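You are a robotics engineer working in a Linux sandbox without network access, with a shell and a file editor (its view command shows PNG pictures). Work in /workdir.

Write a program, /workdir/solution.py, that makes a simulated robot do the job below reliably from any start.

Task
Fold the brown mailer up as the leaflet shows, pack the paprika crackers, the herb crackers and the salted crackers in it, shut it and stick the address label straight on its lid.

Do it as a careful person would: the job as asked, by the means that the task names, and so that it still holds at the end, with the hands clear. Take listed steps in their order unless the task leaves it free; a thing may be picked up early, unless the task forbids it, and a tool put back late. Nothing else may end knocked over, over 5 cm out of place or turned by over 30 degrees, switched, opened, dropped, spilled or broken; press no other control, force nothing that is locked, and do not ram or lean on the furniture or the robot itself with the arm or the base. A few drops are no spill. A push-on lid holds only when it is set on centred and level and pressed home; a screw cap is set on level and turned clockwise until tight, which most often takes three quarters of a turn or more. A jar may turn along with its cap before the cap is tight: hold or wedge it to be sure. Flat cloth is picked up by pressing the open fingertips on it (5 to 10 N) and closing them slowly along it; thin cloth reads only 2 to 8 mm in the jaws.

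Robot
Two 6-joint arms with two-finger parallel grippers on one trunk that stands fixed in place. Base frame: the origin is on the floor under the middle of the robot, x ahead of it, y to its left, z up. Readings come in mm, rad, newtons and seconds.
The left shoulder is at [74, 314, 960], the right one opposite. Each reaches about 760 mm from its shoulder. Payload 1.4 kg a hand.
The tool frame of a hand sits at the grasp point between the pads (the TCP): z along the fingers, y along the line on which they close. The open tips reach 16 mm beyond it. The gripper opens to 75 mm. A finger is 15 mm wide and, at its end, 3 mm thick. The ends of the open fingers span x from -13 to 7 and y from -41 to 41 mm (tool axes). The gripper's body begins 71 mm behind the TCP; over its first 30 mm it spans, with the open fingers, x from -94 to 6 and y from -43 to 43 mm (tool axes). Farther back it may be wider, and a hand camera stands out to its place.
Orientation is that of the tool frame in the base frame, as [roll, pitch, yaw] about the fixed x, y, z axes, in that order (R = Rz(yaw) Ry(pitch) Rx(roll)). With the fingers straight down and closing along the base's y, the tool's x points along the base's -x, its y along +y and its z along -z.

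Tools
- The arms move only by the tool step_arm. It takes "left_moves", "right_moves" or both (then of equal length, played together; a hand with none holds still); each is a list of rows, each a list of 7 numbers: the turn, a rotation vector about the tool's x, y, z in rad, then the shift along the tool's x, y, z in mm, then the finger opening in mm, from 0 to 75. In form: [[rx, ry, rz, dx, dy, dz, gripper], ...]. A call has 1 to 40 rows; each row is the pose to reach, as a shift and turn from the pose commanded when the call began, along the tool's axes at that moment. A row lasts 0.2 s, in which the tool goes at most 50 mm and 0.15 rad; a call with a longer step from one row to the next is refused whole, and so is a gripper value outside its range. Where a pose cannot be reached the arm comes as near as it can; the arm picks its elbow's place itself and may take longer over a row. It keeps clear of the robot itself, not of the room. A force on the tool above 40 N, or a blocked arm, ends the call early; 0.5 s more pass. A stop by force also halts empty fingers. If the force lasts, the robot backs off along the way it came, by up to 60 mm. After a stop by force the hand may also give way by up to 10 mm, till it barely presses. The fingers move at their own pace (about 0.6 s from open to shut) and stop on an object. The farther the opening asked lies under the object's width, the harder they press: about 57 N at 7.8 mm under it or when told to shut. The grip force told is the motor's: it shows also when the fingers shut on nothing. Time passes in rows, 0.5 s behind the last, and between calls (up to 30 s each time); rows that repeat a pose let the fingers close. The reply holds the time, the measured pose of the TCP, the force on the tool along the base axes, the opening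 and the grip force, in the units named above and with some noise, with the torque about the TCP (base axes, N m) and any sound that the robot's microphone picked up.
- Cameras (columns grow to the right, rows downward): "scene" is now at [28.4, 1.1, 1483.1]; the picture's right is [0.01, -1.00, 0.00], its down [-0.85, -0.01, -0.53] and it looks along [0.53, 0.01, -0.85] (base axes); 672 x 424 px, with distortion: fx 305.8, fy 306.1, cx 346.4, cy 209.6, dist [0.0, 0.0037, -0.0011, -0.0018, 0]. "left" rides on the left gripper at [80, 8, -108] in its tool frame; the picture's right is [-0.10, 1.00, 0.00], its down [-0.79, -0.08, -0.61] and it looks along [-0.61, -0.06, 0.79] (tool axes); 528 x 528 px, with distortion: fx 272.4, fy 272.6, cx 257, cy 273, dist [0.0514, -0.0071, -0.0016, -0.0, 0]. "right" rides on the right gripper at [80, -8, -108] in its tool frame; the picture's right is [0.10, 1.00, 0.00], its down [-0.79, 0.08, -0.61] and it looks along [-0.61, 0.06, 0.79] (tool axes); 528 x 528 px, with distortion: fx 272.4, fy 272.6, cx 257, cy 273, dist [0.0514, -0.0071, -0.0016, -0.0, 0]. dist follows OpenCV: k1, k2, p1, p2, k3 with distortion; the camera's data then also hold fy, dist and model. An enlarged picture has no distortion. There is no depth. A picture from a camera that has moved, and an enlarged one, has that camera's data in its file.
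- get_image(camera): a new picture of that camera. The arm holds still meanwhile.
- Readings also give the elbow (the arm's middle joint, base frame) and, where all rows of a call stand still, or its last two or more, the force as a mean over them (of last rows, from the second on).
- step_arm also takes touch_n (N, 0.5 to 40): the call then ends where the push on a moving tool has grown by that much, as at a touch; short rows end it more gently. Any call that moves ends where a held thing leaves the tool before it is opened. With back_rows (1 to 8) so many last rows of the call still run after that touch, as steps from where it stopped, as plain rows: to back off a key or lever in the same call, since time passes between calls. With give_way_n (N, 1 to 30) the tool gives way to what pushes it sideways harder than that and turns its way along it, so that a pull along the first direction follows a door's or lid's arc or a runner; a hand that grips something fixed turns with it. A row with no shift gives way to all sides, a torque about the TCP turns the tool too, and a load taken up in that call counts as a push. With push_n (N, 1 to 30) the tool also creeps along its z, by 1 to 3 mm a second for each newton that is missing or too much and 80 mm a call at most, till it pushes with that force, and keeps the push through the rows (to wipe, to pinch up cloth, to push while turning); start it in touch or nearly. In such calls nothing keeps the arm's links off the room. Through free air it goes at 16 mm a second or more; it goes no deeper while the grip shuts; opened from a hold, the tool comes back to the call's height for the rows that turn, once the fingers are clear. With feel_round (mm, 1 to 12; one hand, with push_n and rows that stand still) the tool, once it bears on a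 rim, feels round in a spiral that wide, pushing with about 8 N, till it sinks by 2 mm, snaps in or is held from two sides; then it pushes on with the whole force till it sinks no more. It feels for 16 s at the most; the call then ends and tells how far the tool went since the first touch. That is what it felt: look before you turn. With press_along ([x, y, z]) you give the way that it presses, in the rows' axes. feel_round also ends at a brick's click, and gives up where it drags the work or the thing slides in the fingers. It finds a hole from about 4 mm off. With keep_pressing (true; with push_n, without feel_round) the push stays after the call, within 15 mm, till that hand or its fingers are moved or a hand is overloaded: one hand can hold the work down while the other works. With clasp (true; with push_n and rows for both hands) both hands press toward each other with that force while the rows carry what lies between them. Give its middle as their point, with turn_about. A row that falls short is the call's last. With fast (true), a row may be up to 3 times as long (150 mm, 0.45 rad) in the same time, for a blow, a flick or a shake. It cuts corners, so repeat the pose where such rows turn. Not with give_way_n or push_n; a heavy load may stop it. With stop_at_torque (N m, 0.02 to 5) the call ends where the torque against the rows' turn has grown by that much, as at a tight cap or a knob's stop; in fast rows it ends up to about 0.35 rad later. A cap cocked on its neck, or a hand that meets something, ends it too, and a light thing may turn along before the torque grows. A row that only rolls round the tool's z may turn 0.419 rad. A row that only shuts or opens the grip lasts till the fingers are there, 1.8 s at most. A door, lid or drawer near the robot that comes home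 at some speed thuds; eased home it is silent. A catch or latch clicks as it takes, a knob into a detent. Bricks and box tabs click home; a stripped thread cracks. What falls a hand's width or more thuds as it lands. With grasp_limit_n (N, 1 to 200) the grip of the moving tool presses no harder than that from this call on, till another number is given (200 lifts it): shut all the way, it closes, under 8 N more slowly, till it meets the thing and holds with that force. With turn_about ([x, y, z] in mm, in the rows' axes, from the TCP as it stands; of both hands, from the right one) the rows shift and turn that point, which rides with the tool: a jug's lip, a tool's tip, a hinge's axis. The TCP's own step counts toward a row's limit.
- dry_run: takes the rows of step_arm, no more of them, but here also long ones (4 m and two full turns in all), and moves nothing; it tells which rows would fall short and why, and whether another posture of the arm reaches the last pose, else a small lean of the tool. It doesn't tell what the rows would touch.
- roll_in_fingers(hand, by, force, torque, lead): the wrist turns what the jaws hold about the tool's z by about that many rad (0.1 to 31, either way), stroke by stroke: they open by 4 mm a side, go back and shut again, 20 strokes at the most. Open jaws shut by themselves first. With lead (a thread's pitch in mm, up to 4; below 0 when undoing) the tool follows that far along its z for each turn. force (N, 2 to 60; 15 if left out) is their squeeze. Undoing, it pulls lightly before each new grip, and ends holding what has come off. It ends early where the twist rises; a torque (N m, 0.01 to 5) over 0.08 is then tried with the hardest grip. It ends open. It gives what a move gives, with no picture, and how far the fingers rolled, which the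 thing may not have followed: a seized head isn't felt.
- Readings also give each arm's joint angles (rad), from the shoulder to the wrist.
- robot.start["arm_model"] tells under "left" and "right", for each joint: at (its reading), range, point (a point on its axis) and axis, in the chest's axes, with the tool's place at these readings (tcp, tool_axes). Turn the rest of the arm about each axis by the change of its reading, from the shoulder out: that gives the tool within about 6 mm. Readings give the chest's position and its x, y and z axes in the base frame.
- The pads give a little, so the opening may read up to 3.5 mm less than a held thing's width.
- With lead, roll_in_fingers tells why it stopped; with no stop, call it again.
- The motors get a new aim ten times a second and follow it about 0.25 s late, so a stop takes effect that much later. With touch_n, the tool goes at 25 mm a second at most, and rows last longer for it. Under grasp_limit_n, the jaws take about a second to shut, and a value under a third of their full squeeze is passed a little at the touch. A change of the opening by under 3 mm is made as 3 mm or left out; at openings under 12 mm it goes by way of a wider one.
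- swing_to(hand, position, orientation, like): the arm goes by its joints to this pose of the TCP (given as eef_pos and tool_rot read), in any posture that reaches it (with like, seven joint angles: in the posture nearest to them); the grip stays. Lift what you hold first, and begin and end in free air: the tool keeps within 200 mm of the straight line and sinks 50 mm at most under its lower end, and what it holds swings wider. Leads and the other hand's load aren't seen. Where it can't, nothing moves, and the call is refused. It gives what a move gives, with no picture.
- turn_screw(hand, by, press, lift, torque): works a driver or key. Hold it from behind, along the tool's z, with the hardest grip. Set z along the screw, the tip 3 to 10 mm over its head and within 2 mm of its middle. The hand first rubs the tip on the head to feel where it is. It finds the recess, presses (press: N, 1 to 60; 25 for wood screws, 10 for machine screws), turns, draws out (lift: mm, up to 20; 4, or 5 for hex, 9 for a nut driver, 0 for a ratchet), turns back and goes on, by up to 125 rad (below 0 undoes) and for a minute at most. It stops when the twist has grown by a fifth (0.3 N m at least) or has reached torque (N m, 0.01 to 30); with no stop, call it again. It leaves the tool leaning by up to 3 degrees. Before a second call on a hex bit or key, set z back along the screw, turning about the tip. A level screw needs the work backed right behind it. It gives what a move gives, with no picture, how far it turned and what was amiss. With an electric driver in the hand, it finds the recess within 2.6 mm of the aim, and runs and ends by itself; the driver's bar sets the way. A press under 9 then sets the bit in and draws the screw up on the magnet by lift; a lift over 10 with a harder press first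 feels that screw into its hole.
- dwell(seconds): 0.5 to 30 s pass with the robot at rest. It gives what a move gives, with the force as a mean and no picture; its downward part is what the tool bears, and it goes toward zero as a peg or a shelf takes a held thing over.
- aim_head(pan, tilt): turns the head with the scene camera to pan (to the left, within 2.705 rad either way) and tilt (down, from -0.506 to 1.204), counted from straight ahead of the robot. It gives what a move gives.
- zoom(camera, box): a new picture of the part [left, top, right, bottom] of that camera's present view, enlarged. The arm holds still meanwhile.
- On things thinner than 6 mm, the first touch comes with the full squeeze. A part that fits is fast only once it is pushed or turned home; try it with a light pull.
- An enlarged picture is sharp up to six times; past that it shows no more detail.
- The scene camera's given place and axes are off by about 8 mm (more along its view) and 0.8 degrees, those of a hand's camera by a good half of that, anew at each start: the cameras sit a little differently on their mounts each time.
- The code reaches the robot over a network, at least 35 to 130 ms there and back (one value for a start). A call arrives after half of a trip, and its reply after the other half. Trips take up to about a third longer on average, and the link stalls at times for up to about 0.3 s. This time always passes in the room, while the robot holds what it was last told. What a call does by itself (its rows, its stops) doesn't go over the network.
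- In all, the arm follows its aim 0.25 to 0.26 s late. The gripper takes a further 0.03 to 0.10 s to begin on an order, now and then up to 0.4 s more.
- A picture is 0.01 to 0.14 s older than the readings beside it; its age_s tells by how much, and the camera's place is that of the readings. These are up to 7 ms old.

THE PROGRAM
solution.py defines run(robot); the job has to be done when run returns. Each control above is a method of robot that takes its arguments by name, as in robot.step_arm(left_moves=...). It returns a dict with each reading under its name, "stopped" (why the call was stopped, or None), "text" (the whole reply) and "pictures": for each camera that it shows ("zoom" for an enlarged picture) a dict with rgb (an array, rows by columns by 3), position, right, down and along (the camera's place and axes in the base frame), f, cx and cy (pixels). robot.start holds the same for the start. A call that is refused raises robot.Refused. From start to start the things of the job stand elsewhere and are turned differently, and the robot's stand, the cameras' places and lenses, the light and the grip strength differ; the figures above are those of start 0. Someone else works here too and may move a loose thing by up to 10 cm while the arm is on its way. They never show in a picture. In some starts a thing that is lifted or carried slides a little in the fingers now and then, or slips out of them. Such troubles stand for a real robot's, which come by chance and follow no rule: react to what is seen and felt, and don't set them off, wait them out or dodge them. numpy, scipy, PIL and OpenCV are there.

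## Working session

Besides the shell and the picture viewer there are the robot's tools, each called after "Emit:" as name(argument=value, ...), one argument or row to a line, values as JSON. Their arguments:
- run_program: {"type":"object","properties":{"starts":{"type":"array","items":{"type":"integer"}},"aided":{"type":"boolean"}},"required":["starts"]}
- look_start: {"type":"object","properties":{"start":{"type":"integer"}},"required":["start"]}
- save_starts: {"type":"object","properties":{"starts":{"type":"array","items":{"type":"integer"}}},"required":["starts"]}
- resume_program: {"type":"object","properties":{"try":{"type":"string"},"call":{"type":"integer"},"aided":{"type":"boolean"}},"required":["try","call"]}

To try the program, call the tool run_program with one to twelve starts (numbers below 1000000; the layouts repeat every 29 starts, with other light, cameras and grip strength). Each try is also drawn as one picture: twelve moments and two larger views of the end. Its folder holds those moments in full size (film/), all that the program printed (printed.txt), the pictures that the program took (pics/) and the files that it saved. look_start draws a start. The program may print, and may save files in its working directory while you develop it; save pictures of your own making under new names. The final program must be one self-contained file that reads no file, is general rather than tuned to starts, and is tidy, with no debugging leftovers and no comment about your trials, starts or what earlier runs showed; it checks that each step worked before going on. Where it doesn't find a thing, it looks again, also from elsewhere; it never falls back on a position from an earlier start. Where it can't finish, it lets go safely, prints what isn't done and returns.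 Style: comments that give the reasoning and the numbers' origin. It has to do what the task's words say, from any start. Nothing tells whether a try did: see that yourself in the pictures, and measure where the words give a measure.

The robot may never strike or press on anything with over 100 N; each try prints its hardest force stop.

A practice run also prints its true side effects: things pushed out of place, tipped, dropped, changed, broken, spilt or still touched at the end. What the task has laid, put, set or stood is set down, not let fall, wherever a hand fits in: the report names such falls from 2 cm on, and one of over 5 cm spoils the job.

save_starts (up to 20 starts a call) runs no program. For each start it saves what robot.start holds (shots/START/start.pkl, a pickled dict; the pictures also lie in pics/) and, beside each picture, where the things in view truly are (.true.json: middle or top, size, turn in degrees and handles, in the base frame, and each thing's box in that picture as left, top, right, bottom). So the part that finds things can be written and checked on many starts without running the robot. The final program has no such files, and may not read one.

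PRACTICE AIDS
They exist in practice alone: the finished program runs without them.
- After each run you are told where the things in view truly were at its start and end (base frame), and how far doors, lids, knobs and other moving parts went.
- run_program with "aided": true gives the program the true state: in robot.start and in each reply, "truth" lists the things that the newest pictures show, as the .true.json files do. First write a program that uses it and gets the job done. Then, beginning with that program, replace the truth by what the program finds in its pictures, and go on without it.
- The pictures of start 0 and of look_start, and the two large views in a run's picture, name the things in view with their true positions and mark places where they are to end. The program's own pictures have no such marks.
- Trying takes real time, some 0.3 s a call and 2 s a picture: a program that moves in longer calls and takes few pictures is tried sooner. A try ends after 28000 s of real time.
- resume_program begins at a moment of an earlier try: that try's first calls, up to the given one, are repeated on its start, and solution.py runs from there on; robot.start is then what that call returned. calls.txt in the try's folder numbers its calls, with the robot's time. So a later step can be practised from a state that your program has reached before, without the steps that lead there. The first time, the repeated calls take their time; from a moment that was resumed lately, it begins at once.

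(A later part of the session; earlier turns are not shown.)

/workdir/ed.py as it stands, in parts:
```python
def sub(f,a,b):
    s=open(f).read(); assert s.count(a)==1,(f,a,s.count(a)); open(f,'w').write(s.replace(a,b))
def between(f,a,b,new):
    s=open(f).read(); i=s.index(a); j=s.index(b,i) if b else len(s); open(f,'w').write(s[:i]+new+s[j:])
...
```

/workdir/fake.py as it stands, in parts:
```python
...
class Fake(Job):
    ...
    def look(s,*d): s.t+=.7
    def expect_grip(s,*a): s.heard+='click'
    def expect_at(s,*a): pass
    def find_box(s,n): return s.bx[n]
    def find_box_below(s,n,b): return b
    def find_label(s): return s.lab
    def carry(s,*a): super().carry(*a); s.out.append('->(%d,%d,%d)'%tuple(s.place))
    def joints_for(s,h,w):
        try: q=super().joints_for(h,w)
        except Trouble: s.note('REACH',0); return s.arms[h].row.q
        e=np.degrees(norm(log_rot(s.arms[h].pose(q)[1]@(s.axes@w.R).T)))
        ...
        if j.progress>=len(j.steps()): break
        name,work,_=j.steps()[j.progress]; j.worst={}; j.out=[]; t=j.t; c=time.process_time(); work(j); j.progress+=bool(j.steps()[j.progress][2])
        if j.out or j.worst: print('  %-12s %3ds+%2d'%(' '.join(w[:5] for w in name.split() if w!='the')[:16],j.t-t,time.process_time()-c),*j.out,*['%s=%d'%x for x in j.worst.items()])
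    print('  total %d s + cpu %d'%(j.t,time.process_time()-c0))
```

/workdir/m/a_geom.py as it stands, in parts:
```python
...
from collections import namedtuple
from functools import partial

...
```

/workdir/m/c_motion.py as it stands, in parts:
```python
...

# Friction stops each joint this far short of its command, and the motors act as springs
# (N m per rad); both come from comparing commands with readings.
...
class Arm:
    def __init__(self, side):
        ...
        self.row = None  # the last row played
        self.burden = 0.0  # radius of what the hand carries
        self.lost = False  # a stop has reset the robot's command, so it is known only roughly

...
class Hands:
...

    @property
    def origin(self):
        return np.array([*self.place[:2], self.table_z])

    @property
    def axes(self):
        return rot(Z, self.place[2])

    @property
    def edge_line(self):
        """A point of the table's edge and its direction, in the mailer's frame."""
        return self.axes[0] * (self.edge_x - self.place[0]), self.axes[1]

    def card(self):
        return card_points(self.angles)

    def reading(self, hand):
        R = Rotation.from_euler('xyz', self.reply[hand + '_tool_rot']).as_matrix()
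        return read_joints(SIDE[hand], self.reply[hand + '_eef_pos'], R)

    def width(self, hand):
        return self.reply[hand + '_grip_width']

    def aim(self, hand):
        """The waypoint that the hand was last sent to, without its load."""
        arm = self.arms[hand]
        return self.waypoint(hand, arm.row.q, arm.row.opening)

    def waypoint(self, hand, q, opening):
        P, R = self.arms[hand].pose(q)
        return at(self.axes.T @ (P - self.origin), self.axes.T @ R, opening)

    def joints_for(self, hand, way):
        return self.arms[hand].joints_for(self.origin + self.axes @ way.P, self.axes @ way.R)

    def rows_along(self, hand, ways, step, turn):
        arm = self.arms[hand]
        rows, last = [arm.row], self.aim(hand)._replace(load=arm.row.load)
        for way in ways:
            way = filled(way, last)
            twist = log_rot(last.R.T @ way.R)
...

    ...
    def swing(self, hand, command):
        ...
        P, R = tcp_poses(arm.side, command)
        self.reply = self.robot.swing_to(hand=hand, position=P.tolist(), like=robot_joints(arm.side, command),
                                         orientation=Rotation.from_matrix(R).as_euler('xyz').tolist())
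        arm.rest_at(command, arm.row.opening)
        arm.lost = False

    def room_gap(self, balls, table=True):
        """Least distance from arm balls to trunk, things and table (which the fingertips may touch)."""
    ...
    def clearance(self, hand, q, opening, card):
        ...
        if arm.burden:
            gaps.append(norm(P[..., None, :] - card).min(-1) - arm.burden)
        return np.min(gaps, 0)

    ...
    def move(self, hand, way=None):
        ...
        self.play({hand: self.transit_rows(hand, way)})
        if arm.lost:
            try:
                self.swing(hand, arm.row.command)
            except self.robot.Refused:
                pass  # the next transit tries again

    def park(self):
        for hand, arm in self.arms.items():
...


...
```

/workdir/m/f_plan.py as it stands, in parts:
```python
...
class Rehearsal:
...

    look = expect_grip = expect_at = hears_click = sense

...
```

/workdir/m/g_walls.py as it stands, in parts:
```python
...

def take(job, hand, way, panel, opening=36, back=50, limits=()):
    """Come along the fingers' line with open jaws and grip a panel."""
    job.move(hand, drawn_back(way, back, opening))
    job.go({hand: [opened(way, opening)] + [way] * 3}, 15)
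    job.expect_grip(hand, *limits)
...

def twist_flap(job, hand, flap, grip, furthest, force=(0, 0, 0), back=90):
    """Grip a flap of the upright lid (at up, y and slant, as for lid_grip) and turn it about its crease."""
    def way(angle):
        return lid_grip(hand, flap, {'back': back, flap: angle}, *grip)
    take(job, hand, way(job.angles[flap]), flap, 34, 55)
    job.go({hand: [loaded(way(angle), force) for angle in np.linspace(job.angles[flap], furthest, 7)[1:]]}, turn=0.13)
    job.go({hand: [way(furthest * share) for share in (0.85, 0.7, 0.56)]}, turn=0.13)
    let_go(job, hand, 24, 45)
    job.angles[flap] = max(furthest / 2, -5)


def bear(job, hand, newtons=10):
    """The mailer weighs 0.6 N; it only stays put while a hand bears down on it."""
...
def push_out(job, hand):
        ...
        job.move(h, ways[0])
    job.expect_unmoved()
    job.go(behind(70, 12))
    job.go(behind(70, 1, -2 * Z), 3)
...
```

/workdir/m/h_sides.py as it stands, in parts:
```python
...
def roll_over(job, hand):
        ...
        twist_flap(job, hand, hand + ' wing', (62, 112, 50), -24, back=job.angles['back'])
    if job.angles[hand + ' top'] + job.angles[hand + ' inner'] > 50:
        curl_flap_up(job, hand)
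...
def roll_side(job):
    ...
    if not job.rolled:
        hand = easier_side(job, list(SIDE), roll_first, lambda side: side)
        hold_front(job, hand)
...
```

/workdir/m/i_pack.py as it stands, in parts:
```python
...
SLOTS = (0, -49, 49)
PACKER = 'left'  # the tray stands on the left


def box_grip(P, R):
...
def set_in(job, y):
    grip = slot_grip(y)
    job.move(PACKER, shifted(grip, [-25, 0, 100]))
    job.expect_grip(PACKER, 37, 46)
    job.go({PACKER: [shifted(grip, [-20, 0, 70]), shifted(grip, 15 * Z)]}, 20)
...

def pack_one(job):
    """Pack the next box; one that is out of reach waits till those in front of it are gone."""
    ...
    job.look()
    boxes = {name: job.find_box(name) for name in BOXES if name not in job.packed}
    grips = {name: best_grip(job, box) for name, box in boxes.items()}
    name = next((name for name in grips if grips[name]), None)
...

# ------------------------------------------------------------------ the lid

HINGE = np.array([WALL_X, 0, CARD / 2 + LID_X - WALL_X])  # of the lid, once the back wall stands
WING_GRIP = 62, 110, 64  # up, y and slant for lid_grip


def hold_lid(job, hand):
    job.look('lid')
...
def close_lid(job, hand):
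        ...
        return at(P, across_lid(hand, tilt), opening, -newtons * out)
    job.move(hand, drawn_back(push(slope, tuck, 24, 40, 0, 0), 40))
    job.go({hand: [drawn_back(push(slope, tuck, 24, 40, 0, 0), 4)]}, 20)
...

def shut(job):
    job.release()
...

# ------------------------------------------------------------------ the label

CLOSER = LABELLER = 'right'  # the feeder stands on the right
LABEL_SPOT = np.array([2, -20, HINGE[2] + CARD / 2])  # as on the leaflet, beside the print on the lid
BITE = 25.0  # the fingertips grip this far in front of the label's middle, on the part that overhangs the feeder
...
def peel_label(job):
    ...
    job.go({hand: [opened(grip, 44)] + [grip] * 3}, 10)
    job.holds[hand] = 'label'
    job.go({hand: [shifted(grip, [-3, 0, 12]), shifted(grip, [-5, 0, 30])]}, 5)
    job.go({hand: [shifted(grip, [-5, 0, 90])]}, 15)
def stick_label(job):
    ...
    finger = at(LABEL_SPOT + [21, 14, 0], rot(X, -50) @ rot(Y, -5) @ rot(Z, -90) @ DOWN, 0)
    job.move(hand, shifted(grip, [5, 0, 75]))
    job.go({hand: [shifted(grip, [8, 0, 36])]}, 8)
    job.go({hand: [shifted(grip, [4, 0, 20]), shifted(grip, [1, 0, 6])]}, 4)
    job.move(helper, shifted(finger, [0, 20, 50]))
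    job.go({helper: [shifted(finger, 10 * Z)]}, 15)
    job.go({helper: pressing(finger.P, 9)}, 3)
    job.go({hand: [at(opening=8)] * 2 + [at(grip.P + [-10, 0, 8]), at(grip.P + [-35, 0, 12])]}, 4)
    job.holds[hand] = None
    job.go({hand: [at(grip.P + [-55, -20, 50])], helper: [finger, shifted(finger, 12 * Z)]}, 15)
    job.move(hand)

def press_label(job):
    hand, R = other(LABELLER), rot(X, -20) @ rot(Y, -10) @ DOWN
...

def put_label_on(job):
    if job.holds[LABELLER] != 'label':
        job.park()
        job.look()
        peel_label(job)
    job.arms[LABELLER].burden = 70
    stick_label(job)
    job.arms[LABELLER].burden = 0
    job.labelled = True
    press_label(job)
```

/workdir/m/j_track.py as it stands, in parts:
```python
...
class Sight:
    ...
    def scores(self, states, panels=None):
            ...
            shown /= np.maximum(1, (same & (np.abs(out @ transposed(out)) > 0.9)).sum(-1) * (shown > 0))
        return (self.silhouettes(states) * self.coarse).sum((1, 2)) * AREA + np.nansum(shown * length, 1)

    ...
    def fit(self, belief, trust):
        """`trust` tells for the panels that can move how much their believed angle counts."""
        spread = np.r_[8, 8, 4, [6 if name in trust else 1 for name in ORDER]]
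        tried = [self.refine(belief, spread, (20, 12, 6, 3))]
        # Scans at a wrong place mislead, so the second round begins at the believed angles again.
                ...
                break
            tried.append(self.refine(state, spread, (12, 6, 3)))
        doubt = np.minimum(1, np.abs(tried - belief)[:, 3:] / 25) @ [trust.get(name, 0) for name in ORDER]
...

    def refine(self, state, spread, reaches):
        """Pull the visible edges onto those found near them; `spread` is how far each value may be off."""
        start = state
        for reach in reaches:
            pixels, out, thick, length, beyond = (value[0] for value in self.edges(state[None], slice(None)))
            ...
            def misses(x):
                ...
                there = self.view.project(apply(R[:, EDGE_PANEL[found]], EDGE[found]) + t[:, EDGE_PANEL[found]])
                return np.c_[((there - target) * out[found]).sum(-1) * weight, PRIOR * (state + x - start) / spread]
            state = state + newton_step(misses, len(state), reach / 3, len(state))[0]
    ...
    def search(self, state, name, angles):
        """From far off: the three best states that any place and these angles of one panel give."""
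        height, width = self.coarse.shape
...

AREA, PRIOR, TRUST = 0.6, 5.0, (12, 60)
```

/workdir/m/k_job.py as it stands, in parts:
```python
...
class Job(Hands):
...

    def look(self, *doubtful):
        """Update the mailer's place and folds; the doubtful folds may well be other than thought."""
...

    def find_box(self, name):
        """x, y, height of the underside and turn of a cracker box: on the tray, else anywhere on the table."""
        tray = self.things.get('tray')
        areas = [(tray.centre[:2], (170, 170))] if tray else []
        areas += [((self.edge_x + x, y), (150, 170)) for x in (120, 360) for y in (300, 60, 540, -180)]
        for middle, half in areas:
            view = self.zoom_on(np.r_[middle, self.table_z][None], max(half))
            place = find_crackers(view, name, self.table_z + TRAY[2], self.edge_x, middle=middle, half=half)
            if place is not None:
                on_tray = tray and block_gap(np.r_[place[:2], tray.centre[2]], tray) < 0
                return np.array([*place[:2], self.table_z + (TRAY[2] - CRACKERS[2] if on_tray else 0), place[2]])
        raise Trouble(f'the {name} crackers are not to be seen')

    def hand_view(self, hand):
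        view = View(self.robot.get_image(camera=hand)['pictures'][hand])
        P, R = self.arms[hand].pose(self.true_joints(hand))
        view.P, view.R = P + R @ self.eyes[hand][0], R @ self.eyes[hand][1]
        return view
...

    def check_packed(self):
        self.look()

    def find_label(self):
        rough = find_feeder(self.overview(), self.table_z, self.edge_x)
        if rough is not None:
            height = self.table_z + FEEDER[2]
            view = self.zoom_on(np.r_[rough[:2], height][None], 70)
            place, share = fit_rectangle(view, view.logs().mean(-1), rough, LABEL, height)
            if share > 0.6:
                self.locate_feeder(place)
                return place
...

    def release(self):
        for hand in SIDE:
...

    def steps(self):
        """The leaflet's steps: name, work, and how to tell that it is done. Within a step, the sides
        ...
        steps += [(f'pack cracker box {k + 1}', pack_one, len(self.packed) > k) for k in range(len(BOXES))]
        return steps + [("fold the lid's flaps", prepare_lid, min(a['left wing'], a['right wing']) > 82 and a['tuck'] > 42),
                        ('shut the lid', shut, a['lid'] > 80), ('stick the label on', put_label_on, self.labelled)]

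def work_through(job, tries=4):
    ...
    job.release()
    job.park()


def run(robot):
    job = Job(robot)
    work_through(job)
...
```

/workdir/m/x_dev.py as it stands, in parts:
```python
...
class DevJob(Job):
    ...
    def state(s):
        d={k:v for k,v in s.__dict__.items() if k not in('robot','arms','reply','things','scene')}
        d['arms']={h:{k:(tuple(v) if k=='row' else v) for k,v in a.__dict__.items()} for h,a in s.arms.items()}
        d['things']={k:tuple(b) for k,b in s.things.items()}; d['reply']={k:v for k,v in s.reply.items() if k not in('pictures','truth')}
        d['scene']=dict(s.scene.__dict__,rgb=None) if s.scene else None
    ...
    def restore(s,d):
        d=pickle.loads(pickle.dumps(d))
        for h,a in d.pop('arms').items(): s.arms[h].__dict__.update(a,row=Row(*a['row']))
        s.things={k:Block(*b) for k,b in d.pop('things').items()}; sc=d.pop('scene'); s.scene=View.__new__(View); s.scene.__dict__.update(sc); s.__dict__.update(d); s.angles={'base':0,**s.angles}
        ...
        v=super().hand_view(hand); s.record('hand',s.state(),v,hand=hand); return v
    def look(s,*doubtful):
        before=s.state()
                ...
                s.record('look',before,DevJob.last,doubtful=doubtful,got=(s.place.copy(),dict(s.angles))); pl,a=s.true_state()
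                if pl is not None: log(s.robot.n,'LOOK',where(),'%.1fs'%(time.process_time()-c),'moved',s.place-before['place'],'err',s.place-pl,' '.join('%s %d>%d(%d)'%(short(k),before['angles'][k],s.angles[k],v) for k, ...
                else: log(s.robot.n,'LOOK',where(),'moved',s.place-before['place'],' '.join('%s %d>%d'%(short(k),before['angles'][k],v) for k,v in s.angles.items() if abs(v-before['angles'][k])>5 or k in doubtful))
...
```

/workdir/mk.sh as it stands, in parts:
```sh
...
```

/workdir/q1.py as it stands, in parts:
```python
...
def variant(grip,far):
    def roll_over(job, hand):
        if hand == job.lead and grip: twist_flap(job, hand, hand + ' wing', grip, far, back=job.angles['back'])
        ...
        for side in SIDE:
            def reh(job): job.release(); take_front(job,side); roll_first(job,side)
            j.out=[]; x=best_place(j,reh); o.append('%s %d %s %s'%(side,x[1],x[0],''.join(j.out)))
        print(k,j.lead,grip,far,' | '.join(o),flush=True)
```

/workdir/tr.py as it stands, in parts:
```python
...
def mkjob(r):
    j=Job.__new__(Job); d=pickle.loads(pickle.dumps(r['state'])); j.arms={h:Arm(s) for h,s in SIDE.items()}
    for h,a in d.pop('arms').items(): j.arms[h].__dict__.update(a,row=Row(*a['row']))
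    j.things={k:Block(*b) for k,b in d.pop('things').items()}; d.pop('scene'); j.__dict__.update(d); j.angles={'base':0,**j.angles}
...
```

```bash
cd /workdir; cp -r m m_085pre; cat > e1.py <<'EOF'
from ed import *
# --- wing push instead of twist
sub(G,'''def twist_flap(job, hand, flap, grip, furthest, force=(0, 0, 0), back=90):
    """Grip a flap of the upright lid (at up, y and slant, as for lid_grip) and turn it about its crease."""
    def way(angle):
        return lid_grip(hand, flap, {'back': back, flap: angle}, *grip)
    take(job, hand, way(job.angles[flap]), flap, 34, 55)
    job.go({hand: [loaded(way(angle), force) for angle in np.linspace(job.angles[flap], furthest, 7)[1:]]}, turn=0.13)
    job.go({hand: [way(furthest * share) for share in (0.85, 0.7, 0.56)]}, turn=0.13)
    let_go(job, hand, 24, 45)
    job.angles[flap] = max(furthest / 2, -5)


''','') if False else None
between(F if 'def twist_flap' in open(F).read() else G,'def twist_flap','def bear(','')
sub(I,'def hold_lid(job, hand):','''def twist_flap(job, hand, flap, grip, furthest, force=(0, 0, 0)):
    """Grip a flap of the upright lid (at up, y and slant, as for lid_grip) and turn it about its crease."""
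    def way(angle):
        return lid_grip(hand, flap, {flap: angle}, *grip)
    take(job, hand, way(job.angles[flap]), flap, 34, 55)
    job.go({hand: [loaded(way(angle), force) for angle in np.linspace(job.angles[flap], furthest, 7)[1:]]}, turn=0.13)
    job.go({hand: [way(furthest * share) for share in (0.85, 0.7, 0.56)]}, turn=0.13)
    let_go(job, hand, 24, 45)
    job.angles[flap] = furthest / 2


def hold_lid(job, hand):''')
between(H,'def roll_over(job, hand):',"    if job.angles[hand + ' top']",'''def push_wing_back(job, hand):
    """The wing by which the blank was lifted stands forward, in the side flap's way, till it is bent back."""
    s = SIDE[hand]
    job.move(hand, straddle(s, np.array([20, s * 130, 122]), 42, 0))
    job.go({hand: [at([38, s * 126, 118]), at([70, s * 124, 118], force=X), at(force=X), at([25, s * 132, 122])]}, 10)
    job.angles[hand + ' wing'] = 2


def roll_over(job, hand):
    if hand == job.lead:
        push_wing_back(job, hand)
''')
sub(H,"hand = easier_side(job, list(SIDE), roll_first, lambda side: side)","hand = easier_side(job, list(SIDE), roll_first, lambda side: side)")
# --- approach
f=F if 'def take(' in open(F).read() else G
sub(f,'''def take(job, hand, way, panel, opening=36, back=50, limits=()):
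    """Come along the fingers' line with open jaws and grip a panel."""
    job.move(hand, drawn_back(way, back, opening))
''','''def approach(job, hand, way):
    """Come near the mailer. Unless a hand holds it, someone may have moved it meanwhile."""
    job.move(hand, way)
    if not any(job.holds.values()) and not job.stays_put():
        job.move(hand)
        job.look()
        job.move(hand, way)


def take(job, hand, way, panel, opening=36, back=50, limits=()):
    """Come along the fingers' line with open jaws and grip a panel."""
    approach(job, hand, drawn_back(way, back, opening))
''')
sub(F,"look = expect_grip = expect_at = hears_click = sense","look = stays_put = expect_grip = expect_at = hears_click = sense")
sub(G,"    job.expect_unmoved()\n","    if not job.stays_put():\n        raise Trouble('the blank has been moved')\n")
# --- arms
sub(C,"        self.burden = 0.0  # radius of what the hand carries\n","        self.burden = None  # the loose thing that the hand carries\n")
sub(C,"- arm.burden)","- arm.burden.radius)")
sub(C,"# Friction stops each joint","# A carried thing: its name, how far it reaches from the fingertips, and the joints at which it was taken.\nBurden = namedtuple('Burden', 'name radius taken_at')\n\n# Friction stops each joint")
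between(C,"        self.reply = self.robot.swing_to(","        arm.rest_at(command, arm.row.opening)",'''        try:
            self.reply = self.robot.swing_to(hand=hand, position=P.tolist(), like=robot_joints(arm.side, command),
                                             orientation=Rotation.from_matrix(R).as_euler('xyz').tolist())
        except self.robot.Refused as refusal:
            raise Trouble(f'a swing was refused: {refusal}')
''')
between(C,"        if arm.lost:\n            try:","    def park(",'''        if arm.lost:
            with suppress(Trouble):  # the next transit tries again
                self.swing(hand, arm.row.command)

''')
sub(A,"from functools import partial","from contextlib import suppress\nfrom functools import partial")
# --- packing
sub(I,"    job.move(PACKER, shifted(grip, [-25, 0, 100]))\n    job.expect_grip(PACKER, 37, 46)","    approach(job, PACKER, shifted(grip, [-25, 0, 100]))\n    job.expect_grip(PACKER, *BOX_WIDTH)")
sub(I,"PACKER = 'left'  # the tray stands on the left\n","PACKER = 'left'  # the tray stands on the left\nBOX_WIDTH = 37, 46  # what the jaws read on a box\n")
between(I,"def pack_one(job):","# ------------------------------------------------------------------ the lid",'''def pick_box(job):
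    """Take up the next box; one that is out of reach waits till those in front of it are gone."""
    boxes = {name: job.find_box(name) for name in BOXES if name not in job.packed}
    boxes = {name: box for name, box in boxes.items() if box is not None}
    if not boxes:
        raise Trouble('the remaining crackers are not to be seen')
    grips = {name: best_grip(job, box) for name, box in boxes.items()}
    name = next((name for name in grips if grips[name]), None)
    if name is None:
        return pull_closer(job, min(boxes.values(), key=lambda box: box[0]))
    box, grip, arm = boxes[name], grips[name], job.arms[PACKER]
    for _ in range(3):
        job.move(PACKER, shifted(grip, 55 * Z))
        seen = job.find_box_below(name, box)
        grip = seen is not None and best_grip(job, seen)
        if not grip:
            raise Trouble(f'the {name} crackers are no longer where they were')
        box, moved = seen, norm(seen[:2] - box[:2])
        if moved < 15:
            break
    job.go({PACKER: [shifted(grip, 25 * Z), grip]}, 15)
    job.go({PACKER: [opened(grip, 0)] * 2}, grasp_limit_n=12)  # holds 25 g well and does not dent the box
    job.expect_grip(PACKER, *BOX_WIDTH)
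    arm.burden = Burden(name, 45, arm.row.q)
    job.go({PACKER: [at(grip.P + 60 * Z)]}, 20)


def pack_one(job):
    arm = job.arms[PACKER]
    if any(job.holds.values()):
        bring(job, lambda job: (job.release(), [set_in(job, y) for y in SLOTS], job.release(), hold_lid(job, CLOSER)))
        job.release()
    if not arm.burden:
        job.park()
        job.look()
        pick_box(job)
    if arm.burden:
        slot = next(y for y in SLOTS if y not in job.packed.values())
        set_in(job, slot)
        job.packed[arm.burden.name], arm.burden = slot, None
        job.park()
        job.check_packed()


''')
# --- lid
sub(I,"    job.park()\n    job.look('lid', 'tuck', 'left wing', 'right wing')\n\n\ndef close_lid","    job.park()\n    job.look('lid', 'tuck')\n\n\ndef close_lid")
sub(I,"    job.move(hand, drawn_back(push(slope, tuck, 24, 40, 0, 0), 40))","    approach(job, hand, drawn_back(push(slope, tuck, 24, 40, 0, 0), 40))")
between(I,"def shut(job):","# ------------------------------------------------------------------ the label",'''def dab(job, hand, points, newtons):
    """Press a fingertip on each of these points of the lid."""
    approach(job, hand, at(points[0] + 25 * Z, rot(X, -SIDE[hand] * 20) @ rot(Y, -10) @ DOWN, 0))
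    for P in points:
        job.go({hand: [at(P + 12 * Z), at(P + 4 * Z)] + pressing(P, newtons) + [at(P), at(P + 12 * Z)]}, 12)


def shut(job):
    job.release()
    if job.angles['lid'] < 75:
        close_lid(job, CLOSER)
    else:  # the tuck flap is in, but not right down
        dab(job, CLOSER, [np.array([-35, y, LID_TOP]) for y in (-50, 0, 50)], 12)
    job.park()
    job.look('lid')


''')
sub(I,"WING_GRIP = 62","LID_TOP = HINGE[2] + CARD / 2\nWING_GRIP = 62")
sub(I,"LABEL_SPOT = np.array([2, -20, HINGE[2] + CARD / 2])","LABEL_SPOT = np.array([2, -20, LID_TOP])")
sub(I,"    job.holds[hand] = 'label'\n","    arm.burden = Burden('label', 70, arm.row.q)\n")
sub(I,"    job.move(hand, shifted(grip, [5, 0, 75]))\n","    approach(job, hand, shifted(grip, [5, 0, 75]))\n    job.snap('hover')\n")
sub(I,"    job.go({hand: [shifted(grip, [8, 0, 36])]}, 8)\n","    job.go({hand: [shifted(grip, [8, 0, 36])]}, 8)\n    job.snap('low')\n")
sub(I,'''    job.go({hand: [at(opening=8)] * 2 + [at(grip.P + [-10, 0, 8]), at(grip.P + [-35, 0, 12])]}, 4)
    job.holds[hand] = None
''','''    job.arms[hand].burden = None
    job.go({hand: [at(opening=8)] * 2 + [at(grip.P + [-10, 0, 8]), at(grip.P + [-35, 0, 12])]}, 4)
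''')
between(I,"def press_label(job):",None,'''def put_label_on(job):
    if not job.arms[LABELLER].burden:
        job.park()
        job.look()
        if job.find_label_on_lid() is None:
            peel_label(job)
    if job.arms[LABELLER].burden:
        stick_label(job)
    dab(job, other(LABELLER), [LABEL_SPOT + x * X for x in (32, 16, 0, -16, -32)], 7)  # from the end that sticks already
    job.park()
    job.look()
    place = job.find_label_on_lid()
    if place is None:
        raise Trouble('the label is not on the lid')
    job.labelled = True
    print(f'The label lies {abs(place[2] - job.place[2]):.1f} degrees from straight.')


''')
# --- tracker constants
sub(J,"AREA, PRIOR, TRUST = 0.6, 5.0, (12, 60)\n","")
sub(J,".sum((1, 2)) * AREA +",".sum((1, 2)) * 0.6 +")
sub(J,"PRIOR * (state + x - start)","5 * (state + x - start)")
sub(J,'''        spread = np.r_[8, 8, 4, [6 if name in trust else 1 for name in ORDER]]
        tried = [self.refine(belief, spread, (20, 12, 6, 3))]''','''        tried = [self.refine(belief, trust, (20, 12, 6, 3))]''')
sub(J,"tried.append(self.refine(state, spread, (12, 6, 3)))","tried.append(self.refine(state, trust, (12, 6, 3)))")
sub(J,'''    def refine(self, state, spread, reaches):
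        """Pull the visible edges onto those found near them; `spread` is how far each value may be off."""
        start = state
''','''    def refine(self, state, loose, reaches):
        """Pull the visible edges onto those found near them; the `loose` panels may be some degrees off."""
        start, spread = state, np.r_[8, 8, 4, [6 if name in loose else 1 for name in ORDER]]
''')
sub(J,'"""From far off: the three best states that any place and these angles of one panel give."""','"""From far off: for each of these angles of one panel, the state at the place that fits best."""')
between(K,"    def look(self, *doubtful):","    def expect_grip(",'''    @property
    def belief(self):
        return np.r_[self.place, list(self.angles.values())]

    def sight_of(self, state, margin=35):
        card = card_points(dict(zip(PANELS, state[3:])))
        return Sight(self.zoom_on(card @ rot(Z, state[2]).T + [*state[:2], self.table_z], margin), self)

    def loose_panels(self):
        """A rolled side fixes its own panels and both walls."""
        return [name for name in ORDER[1:] if not any(
            name in ('front', 'back') or name.startswith(side) and 'wing' not in name for side in self.rolled)]

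    def look(self, *doubtful):
        """Update the mailer's place and folds; the doubtful folds may well be other than thought."""
        trust = {name: 12 if name in doubtful else 60 for name in ['base'] * ('base' in doubtful) + self.loose_panels()}
        sight = self.sight_of(self.belief)
        state = sight.fit(self.belief, trust)
        for margin in (130, 400):
            if sight.share_seen(state) > 0.78:
                break
            # It is not where it was thought: search ever more of the table, with the largest panel at any angle.
            wide, name = self.sight_of(self.belief, margin), 'lid' if self.rolled else 'back'
            states = self.belief[None]
            for _ in range(2):
                states = wide.search(states[0], name, np.r_[self.angles[name], 0:91:10])
                states = states[np.argsort(-wide.scores(states))]
            states = np.array([state] + [wide.fit(guess, trust) for guess in states[:2]])
            state = states[wide.scores(states).argmax()]
            sight = self.sight_of(state)
            state = sight.fit(state, trust)
        if sight.share_seen(state) < 0.6:
            raise Trouble('the mailer is not to be made out')
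        self.place = state[:3]
        self.angles.update(zip(PANELS, state[3:]))

    def look_afresh(self):
        self.look(*ORDER[1:])

    def stays_put(self):
        """Whether the mailer is still where it was last seen; an arm may hide much of it."""
        sight = self.sight_of(self.belief)
        state = sight.refine(self.belief, self.loose_panels(), (20, 12, 6, 3))
        return np.abs(state[:3] - self.place).max() < 6 and sight.share_seen(state) > 0.5

''')
between(K,"    def find_box(self, name):","    def hand_view(",'''    def find_box(self, name):
        """x, y, height of the underside and turn of a cracker box: in the mailer, on the tray or on the table."""
        self.overview()
        self.locate_tray()
        tray = self.things.get('tray')
        areas = [(self.place[:2], (100, 115))] * bool(self.packed) + [(tray.centre[:2], (170, 170))] * bool(tray) if tray else []
        areas += [((self.edge_x + x, y), (150, 170)) for x in (120, 360) for y in (300, 60, 540, -180)]
        for middle, half in areas:
            view = self.zoom_on(np.r_[middle, self.table_z][None], max(half))
            place = find_crackers(view, name, self.table_z + TRAY[2], self.edge_x, middle=middle, half=half)
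            if place is not None:
                on_tray = tray and block_gap(np.r_[place[:2], tray.centre[2]], tray) < 0
                inside = (np.abs((place - self.place) @ self.axes)[:2] < (WALL_X, SIDE_Y)).all()
                return np.array([*place[:2], self.table_z + (TRAY[2] - CRACKERS[2] if on_tray else CARD * inside), place[2]])
        return None

''')
between(K,"    def find_box(self, name):","    def hand_view(",'''    def find_box(self, name, packed=False):
        """x, y, height of the underside and turn of a cracker box, or None. It is sought first where it should be."""
        tray = self.things.get('tray')
        areas = [(self.place[:2], (100, 115))] * packed + ([(tray.centre[:2], (170, 170))] if tray else [])
        areas += [((self.edge_x + x, y), (150, 170)) for x in (120, 360) for y in (300, 60, 540, -180)]
        for middle, half in areas:
            view = self.zoom_on(np.r_[middle, self.table_z][None], max(half))
            place = find_crackers(view, name, self.table_z + TRAY[2], self.edge_x, middle=middle, half=half)
            if place is not None:
                on_tray = tray and block_gap(np.r_[place[:2], tray.centre[2]], tray) < 0
                inside = (np.abs((place - self.place) @ self.axes)[:2] < (WALL_X, SIDE_Y)).all()
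                floor = TRAY[2] - CRACKERS[2] if on_tray else CARD * inside
                return np.array([*place[:2], self.table_z + floor, place[2]])
        return None

''')
sub(I,'''    boxes = {name: job.find_box(name) for name in BOXES if name not in job.packed}
''','''    job.overview()
    job.locate_tray()
    boxes = {name: job.find_box(name) for name in BOXES if name not in job.packed}
''')
between(K,"    def check_packed(self):","    def find_label(",'''    def check_packed(self):
        """A box that is seen to lie away from its slot would be in the lid's way; it has to be packed anew."""
        self.look()
        for name, slot in list(self.packed.items()):
            box = self.find_box(name, packed=True)
            if box is not None:
                x, y, _ = (box[:3] - self.origin) @ self.axes
                if abs(x - 4) > 14 or abs(y - slot) > 16 or abs(sin(box[3] - self.place[2])) > sin(18):
                    del self.packed[name]

''')
between(K,"    def release(self):","    def steps(self):",'''    def find_label_on_lid(self):
        spot = self.origin + self.axes @ LABEL_SPOT
        view = self.zoom_on(spot[None], 80)
        place, share = fit_rectangle(view, view.logs().min(-1), np.r_[spot[:2], self.place[2]], LABEL, spot[2], 15)
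        inside = cover(centred(*LABEL - 10)) @ rot(Z, place[2]).T + [*place[:2], spot[2]]
        red, _, blue = sample(view.logs(), view.project(inside[None]))[0].T
        return place if share > 0.5 and np.median(red - blue) < 0.35 else None  # the card's is about 0.65

    def release(self):
        for hand in SIDE:
            if self.holds[hand]:
                let_go(self, hand, 40, 70)
                self.move(hand)

    def recover(self):
        """Back the working hand off, then the one that holds the mailer; park both and look at what there is."""
        for hand in sorted(SIDE, key=lambda hand: bool(self.holds[hand])):
            arm, width = self.arms[hand], self.width(hand)
            if arm.burden and arm.burden.name in BOXES and not BOX_WIDTH[0] < width < BOX_WIDTH[1]:
                arm.burden = None
            with suppress(Trouble):
                if not arm.burden and np.abs(arm.row.q - park_joints(arm.side)).max() > 0.1:
                    grips = width > max(1.3, arm.row.opening + 1)
                    let_go(self, hand, min(75, width + 24) if grips else arm.row.opening, 70)
                    self.move(hand)
            self.holds[hand] = None
        self.angles['base'] = 0
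        self.park()
        self.look_afresh()

    def finish(self):
        """Leave the hands empty and clear; what is still carried goes back to where it was taken."""
        for hand, arm in self.arms.items():
            if arm.burden:
                way = self.waypoint(hand, arm.burden.taken_at, 0)
                self.move(hand, shifted(way, 60 * Z))
                self.go({hand: [way]}, 10)
                arm.burden = None
                let_go(self, hand, 62, 70)
        self.release()
        self.park()

''')
sub(K,"min(a['left wing'], a['right wing']) > 82 and a['tuck'] > 42","min(a['left wing'], a['right wing']) > 75 and a['tuck'] > 38")
sub(K,"a['lid'] > 80)","a['lid'] > 86)")
sub(K,"    job.release()\n    job.park()\n\n\ndef run","    with suppress(Trouble):\n        job.finish()\n\n\ndef run")
# --- dev
sub(D,"a.__dict__.items()} for h,a in s.arms.items()}","a.__dict__.items()} for h,a in s.arms.items()}\n        for a in d['arms'].values(): a['burden']=tuple(a['burden']) if a['burden'] else None")
sub(D,"s.arms[h].__dict__.update(a,row=Row(*a['row']))","s.arms[h].__dict__.update(a,row=Row(*a['row']),burden=Burden(*a['burden']) if a['burden'] else None)")
sub(D,"    def look(s,*doubtful):",'''    def snap(s,kind):
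        s.record(kind,s.state(),s.zoom_on((s.origin+s.axes@LABEL_SPOT+50*Z)[None],110)); s.hand_view(LABELLER)
    def sight_of(s,*a):
        x=super().sight_of(*a); s.sights=getattr(s,'sights',0)+1; f=x.share_seen
        def share(st): s.share=f(st); s.seen=st; return s.share
        x.share_seen=share; return x
    def stays_put(s):
        x=super().stays_put(); s.record('stays',s.state(),DevJob.last); log(s.robot.n,'STAYS',where(),x,s.seen[:3]-s.place,'%.2f'%s.share); return x
    def find_box(s,name,packed=False):
        b=super().find_box(name,packed); t=[t for k,t in s.robot.T.items() if k.startswith(name)]; s.record('box',s.state(),DevJob.last,name=name)
        log(s.robot.n,'BOX',name,packed,None if b is None else np.r_[(b[:3]-s.origin)@s.axes,b[3]-s.place[2]],'err',None if b is None or not t else np.r_[b[:2]-t[0]['centre'][:2],(b[3]-t[0]['yaw']+90)%180-90]); return b
    def find_label_on_lid(s):
        p=super().find_label_on_lid(); s.record('label',s.state(),DevJob.last); log(s.robot.n,'LABEL',None if p is None else np.r_[((p-s.place)@s.axes)[:2],p[2]-s.place[2]]); return p
    def look(s,*doubtful):''')
sub(D,"            c=time.process_time()\n            try: super().look(*doubtful)","            c=time.process_time(); s.sights=0\n            try: super().look(*doubtful)")
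sub(D,"where(),'%.1fs'%(time.process_time()-c),'moved'","where(),'%.1fs sh%.2f'%(time.process_time()-c,s.share),'WIDE'*(s.sights>1),'moved'")
sub('tr.py',"row=Row(*a['row']))","row=Row(*a['row']),burden=None)")
sub('fake.py',"    def expect_at(s,*a): pass\n","    def expect_at(s,*a): pass\n    def stays_put(s): return True\n    def snap(s,k): pass\n    def overview(s): pass\n    def locate_tray(s): pass\n    def check_packed(s): pass\n    def find_label_on_lid(s): s.ll=getattr(s,'ll',0)+1; return s.place if s.ll>1 else None\n")
EOF
python3 e1.py && bash mk.sh "dict(troubles=3,tries=4,wall=3300)" && (timeout 250 python3 -u fake.py 2 > f1.txt & timeout 250 python3 -u fake.py 5 > f2.txt; wait; cat f1.txt f2.txt)
```

```text
2635 solution.py
== layout 2 (477, 116, 8) edge 335 label (420, -218, -96)
  raise back wall  58s+ 1 ->(430,116,-15) limit@push_out=-7
  raise front wall  29s+ 1 ->(420,106,-10) ->(440,76,30)
  fold right ears   30s+ 3 ->(420,96,0)
  fold left ears i  41s+ 3 ->(460,86,10)
  raise side wall   19s+ 1 [316 l:j5=0.18@4/22 r:feeder=0@7] ->(440,86,20)
  raise side wall   33s+ 1 ->(470,206,15)
  roll side wall 1  51s+ 3 [128 l:j3=0.18@4/48 r:feeder=9@19] ->(420,126,-10)
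  roll side wall 2  46s+ 4 ->(450,186,-10)
  pack crack box 3   7s+ 0 PULL
  fold lid's flaps  93s+ 3 [222 l:j5=0.09@66/82 r:j3=0.19@67/82 r:feeder=12@0] ->(420,56,5)
The label lies 0.0 degrees from straight.
  stick label on  50s+ 1 feeder@peel_label=-1 limit@approach=-4 limit@stick_label=-4
  total 559 s + cpu 30
== layout 5 (450, -120, 0) edge 285 label (442, -450, -90)
  raise back wall  60s+ 1 [210 r:j3=0.05@27/28] ->(440,-124,30)
  raise front wall  36s+ 1 [217 r:j5=0.05@3/10] ->(420,-134,10) ->(420,-134,-40)
  fold left ears i  32s+ 3 ->(370,-154,-5)
  fold right ears   40s+ 3 [132 r:feeder=7@1] ->(360,-134,0) feeder@push_ear=-1
  raise side wall   19s+ 2 ->(360,-144,-10)
  raise side wall   32s+ 2 ->(390,-224,-20)
  roll side wall 1  68s+ 6 [195 r:feeder=2@14] ->(390,-214,-20) ->(400,-154,-30)
  roll side wall 2  40s+ 2 ->(450,-154,-30)
  pack crack box 1  28s+ 1 ->(440,-154,-30)
  fold lid's flaps  94s+ 3 [62 r:j5=0.18@51/82] ->(430,-54,0)
The label lies 0.0 degrees from straight.
  stick label on  52s+ 2 feeder@peel_label=-3 limit@stick_label=-3
  total 571 s + cpu 32
```

Emit:
run_program(
  starts=[30,31,32,34,35,36,37,38,39,40,41,43],
  aided=true,
)

```text
start 30: the program ran to its end; ended at 737 s after 373 calls; force stops 0; side effects: none; picture: runs/085_start30/film.png
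truly, at the start (base frame, mm): brown mailer middle [408.0, -48.0, 741.0], turned -93.0 degrees; paprika crackers middle [403.0, 325.0, 753.0], turned -85.0 degrees; brown mailer inside top [412.0, -48.0, 743.0], turned -93.0 degrees; herb crackers middle [478.0, 328.0, 753.0], turned -92.0 degrees; salted crackers middle [553.0, 331.0, 753.0], turned -86.0 degrees; address label middle [424.0, -404.0, 815.0], turned -94.0 degrees; brown mailer right front ear middle [319.0, -164.0, 741.0], turned to -0.0 degrees (shut 90.0, open 0.0); brown mailer front wall middle [323.0, -44.0, 741.0], turned to 0.0 degrees (shut 90.0, open 0.0); brown mailer right outer wall middle [402.0, -175.0, 741.0], turned to -0.0 degrees (shut 90.0, open 0.0); brown mailer right wall top middle [401.0, -208.0, 741.0], turned to 0.0 degrees (shut 90.0, open 0.0); brown mailer right inner wall middle [400.0, -239.0, 741.0], turned to 0.0 degrees (shut 90.0, open 0.0); brown mailer left front ear middle [329.0, 76.0, 741.0], turned to -0.0 degrees (shut 90.0, open 0.0); brown mailer right back ear middle [487.0, -171.0, 741.0], turned to 0.0 degrees (shut 90.0, open 0.0); brown mailer back wall middle [494.0, -52.0, 741.0], turned to -0.0 degrees (shut 90.0, open 0.0); brown mailer left outer wall middle [414.0, 80.0, 741.0], turned to -0.0 degrees (shut 90.0, open 0.0); brown mailer left wall top middle [415.0, 112.0, 741.0], turned to 0.0 degrees (shut 90.0, open 0.0)
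truly, at the end (base frame, mm): brown mailer middle [367.0, -36.0, 741.0], turned -95.0 degrees; salted crackers middle [376.0, 11.0, 752.0], turned -6.0 degrees; address label middle [367.0, -56.0, 799.0], turned -85.0 degrees; label feeder middle [467.0, -406.0, 777.0], turned -94.0 degrees; order tray middle [478.0, 328.0, 746.0], turned -88.0 degrees; brown mailer right wall top middle [358.0, -131.0, 799.0], turned to 92.5 degrees (shut 90.0, open 0.0); spice jar middle [173.0, -623.0, 1340.0], turned -177.0 degrees; brown mailer right outer wall middle [358.0, -134.0, 771.0], turned to 89.5 degrees (shut 90.0, open 0.0); brown mailer right lid wing middle [359.0, -123.0, 776.0], turned to 90.4 degrees (shut 90.0, open 0.0); brown mailer right inner wall middle [358.0, -127.0, 771.0], turned to 86.8 degrees (shut 90.0, open 0.0); brown mailer right front ear middle [326.0, -128.0, 769.0], turned to 89.5 degrees (shut 90.0, open 0.0); brown mailer left wall top middle [375.0, 59.0, 799.0], turned to 92.3 degrees (shut 90.0, open 0.0)
truly, parts that move: brown mailer right front ear turns from 90 (shut) to 0 (open) degrees: -0 at the start, -0 to 146.5 on the way, 89.5 at the end; brown mailer front wall turns from 90 (shut) to 0 (open) degrees: 0 at the start, -4.3 to 128.9 on the way, 89.3 at the end; brown mailer right outer wall turns from 90 (shut) to 0 (open) degrees: -0 at the start, -0 to 90.5 on the way, 89.5 at the end; brown mailer right wall top turns from 90 (shut) to 0 (open) degrees: 0 at the start, -0.3 to 97.8 on the way, 92.5 at the end; brown mailer right inner wall turns from 90 (shut) to 0 (open) degrees: 0 at the start, 0 to 111.5 on the way, 86.8 at the end; brown mailer left front ear turns from 90 (shut) to 0 (open) degrees: -0 at the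 start, -0 to 145 on the way, 89.5 at the end; brown mailer right back ear turns from 90 (shut) to 0 (open) degrees: 0 at the start, -0.3 to 152.2 on the way, 89.5 at the end; brown mailer back wall turns from 90 (shut) to 0 (open) degrees: -0 at the start, -2.2 to 91.3 on the way, 91.2 at the end
stick the label on: the arm was stopped: a pose is out of reach
The label lies 10.1 degrees from straight.
left: [] t 736 wall 2204

start 31: the program ran to its end; ended at 612 s after 276 calls; force stops 0; side effects: none; picture: runs/085_start31/film.png
truly, at the start (base frame, mm): brown mailer middle [477.0, 116.0, 741.0], turned -82.0 degrees; paprika crackers middle [440.0, 446.0, 753.0], turned -80.0 degrees; brown mailer inside top [481.0, 116.0, 743.0], turned -82.0 degrees; herb crackers middle [515.0, 456.0, 753.0], turned -87.0 degrees; salted crackers middle [589.0, 466.0, 753.0], turned -81.0 degrees; address label middle [420.0, -218.0, 815.0], turned -96.0 degrees; brown mailer right front ear middle [411.0, -15.0, 741.0], turned to -0.0 degrees (shut 90.0, open 0.0); brown mailer front wall middle [393.0, 103.0, 741.0], turned to 0.0 degrees (shut 90.0, open 0.0); brown mailer right outer wall middle [496.0, -10.0, 741.0], turned to -0.0 degrees (shut 90.0, open 0.0); brown mailer right wall top middle [500.0, -42.0, 741.0], turned to 0.0 degrees (shut 90.0, open 0.0); brown mailer right inner wall middle [505.0, -74.0, 741.0], turned to 0.0 degrees (shut 90.0, open 0.0); brown mailer left front ear middle [376.0, 222.0, 741.0], turned to -0.0 degrees (shut 90.0, open 0.0); label feeder middle [462.0, -223.0, 777.0], turned -96.0 degrees; brown mailer right back ear middle [578.0, 9.0, 741.0], turned to 0.0 degrees (shut 90.0, open 0.0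); brown mailer left outer wall middle [458.0, 242.0, 741.0], turned to -0.0 degrees (shut 90.0, open 0.0); brown mailer back wall middle [562.0, 128.0, 741.0], turned to -0.0 degrees (shut 90.0, open 0.0)
truly, at the end (base frame, mm): brown mailer middle [473.0, 160.0, 799.0], turned -83.0 degrees; brown mailer inside top [474.0, 160.0, 795.0], turned -83.0 degrees; herb crackers middle [513.0, 454.0, 753.0], turned -88.0 degrees; salted crackers middle [589.0, 466.0, 753.0], turned -81.0 degrees; address label middle [420.0, -218.0, 815.0], turned -96.0 degrees; brown mailer left front ear middle [489.0, 258.0, 832.0], turned to 89.5 degrees (shut 90.0, open 0.0); brown mailer left outer wall middle [490.0, 261.0, 800.0], turned to 89.5 degrees (shut 90.0, open 0.0); brown mailer left inner wall middle [491.0, 254.0, 800.0], turned to 88.1 degrees (shut 90.0, open 0.0); brown mailer front wall middle [501.0, 163.0, 856.0], turned to 89.2 degrees (shut 90.0, open 0.0); label feeder middle [462.0, -223.0, 777.0], turned -96.0 degrees; order tray middle [515.0, 456.0, 746.0], turned -83.0 degrees; brown mailer left lid wing middle [573.0, 281.0, 743.0], turned to -3.0 degrees (shut 90.0, open 0.0); brown mailer right front ear middle [511.0, 69.0, 830.0], turned to 89.5 degrees (shut 90.0, open 0.0); brown mailer back wall middle [502.0, 164.0, 742.0], turned to 89.7 degrees (shut 90.0, open 0.0); brown mailer right inner wall middle [512.0, 73.0, 798.0], turned to 86.6 degrees (shut 90.0, open 0.0)
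truly, parts that move: brown mailer right front ear turns from 90 (shut) to 0 (open) degrees: -0 at the start, -0 to 149.6 on the way, 89.5 at the end; brown mailer front wall turns from 90 (shut) to 0 (open) degrees: 0 at the start, -3.6 to 129 on the way, 89.2 at the end; brown mailer right outer wall turns from 90 (shut) to 0 (open) degrees: -0 at the start, -0 to 90.4 on the way, 89.5 at the end; brown mailer right wall top turns from 90 (shut) to 0 (open) degrees: 0 at the start, 0 to 98.5 on the way, 92.8 at the end; brown mailer right inner wall turns from 90 (shut) to 0 (open) degrees: 0 at the start, 0 to 99.1 on the way, 86.6 at the end; brown mailer left front ear turns from 90 (shut) to 0 (open) degrees: -0 at the start, -0 to 141.9 on the way, 89.5 at the end; brown mailer right back ear turns from 90 (shut) to 0 (open) degrees: 0 at the start, -0.7 to 148.2 on the way, 89.5 at the end; brown mailer left outer wall turns from 90 (shut) to 0 (open) degrees: -0 at the start, -1.3 to 90.4 on the way, 89.5 at the end
pack cracker box 2: the arm was stopped: stopped in row 5 (left hand): the arm was blocked; the commanded pose is now the measured one
backing off: the mailer is not to be made out
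pack cracker box 2: the mailer is not to be made out
backing off: the mailer is not to be made out
pack cracker box 2: the mailer is not to be made out
backing off: the mailer is not to be made out
quit at pack cracker box 2: the mailer is not to be made out t 483 wall 1787

start 32: the program ran to its end; ended at 622 s after 242 calls; force stops 0; side effects: mailer left side is still touched; mailer left inner is still touched; picture: runs/085_start32/film.png
truly, at the start (base frame, mm): brown mailer middle [434.0, -57.0, 741.0], turned -86.0 degrees; paprika crackers middle [390.0, 270.0, 753.0], turned -87.0 degrees; brown mailer inside top [438.0, -57.0, 743.0], turned -86.0 degrees; herb crackers middle [465.0, 270.0, 753.0], turned -94.0 degrees; salted crackers middle [540.0, 270.0, 753.0], turned -88.0 degrees; address label middle [426.0, -414.0, 815.0], turned -91.0 degrees; brown mailer left inner wall middle [421.0, 134.0, 741.0], turned to 0.0 degrees (shut 90.0, open 0.0); brown mailer left wall top middle [423.0, 102.0, 741.0], turned to 0.0 degrees (shut 90.0, open 0.0); brown mailer left front ear middle [342.0, 57.0, 741.0], turned to -0.0 degrees (shut 90.0, open 0.0); brown mailer left outer wall middle [425.0, 70.0, 741.0], turned to -0.0 degrees (shut 90.0, open 0.0); brown mailer front wall middle [349.0, -63.0, 741.0], turned to 0.0 degrees (shut 90.0, open 0.0); order tray middle [465.0, 270.0, 746.0], turned -90.0 degrees; brown mailer right front ear middle [358.0, -183.0, 741.0], turned to -0.0 degrees (shut 90.0, open 0.0); brown mailer left back ear middle [510.0, 68.0, 741.0], turned to 0.0 degrees (shut 90.0, open 0.0); brown mailer right outer wall middle [442.0, -185.0, 741.0], turned to -0.0 degrees (shut 90.0,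 open 0.0); brown mailer right wall top middle [444.0, -217.0, 741.0], turned to 0.0 degrees (shut 90.0, open 0.0)
truly, at the end (base frame, mm): brown mailer middle [430.0, 301.0, 1063.0], turned -75.0 degrees; paprika crackers middle [390.0, 270.0, 753.0], turned -87.0 degrees; brown mailer inside top [433.0, 302.0, 1065.0], turned -75.0 degrees; herb crackers middle [465.0, 270.0, 753.0], turned -94.0 degrees; salted crackers middle [540.0, 270.0, 753.0], turned -88.0 degrees; address label middle [426.0, -414.0, 815.0], turned -91.0 degrees; brown mailer left front ear middle [371.0, 378.0, 1102.0], turned to 89.5 degrees (shut 90.0, open 0.0); brown mailer left outer wall middle [401.0, 389.0, 1108.0], turned to 89.7 degrees (shut 90.0, open 0.0); brown mailer left inner wall middle [402.0, 382.0, 1109.0], turned to 98.9 degrees (shut 90.0, open 0.0); brown mailer left wall top middle [399.0, 379.0, 1136.0], turned to 81.5 degrees (shut 90.0, open 0.0); brown mailer left back ear middle [432.0, 393.0, 1111.0], turned to 89.5 degrees (shut 90.0, open 0.0); brown mailer front wall middle [372.0, 282.0, 1082.0], turned to 89.6 degrees (shut 90.0, open 0.0); brown mailer back wall middle [481.0, 309.0, 1100.0], turned to 89.8 degrees (shut 90.0, open 0.0); brown mailer left lid wing middle [446.0, 394.0, 1201.0], turned to -1.7 degrees (shut 90.0, open 0.0); brown mailer lid middle [473.0, 291.0, 1181.0], turned to -0.6 degrees (shut 90.0, open 0.0); brown mailer right inner wall middle [450.0, 209.0, 1075.0], turned to 87.8 degrees (shut 90.0, open 0.0)
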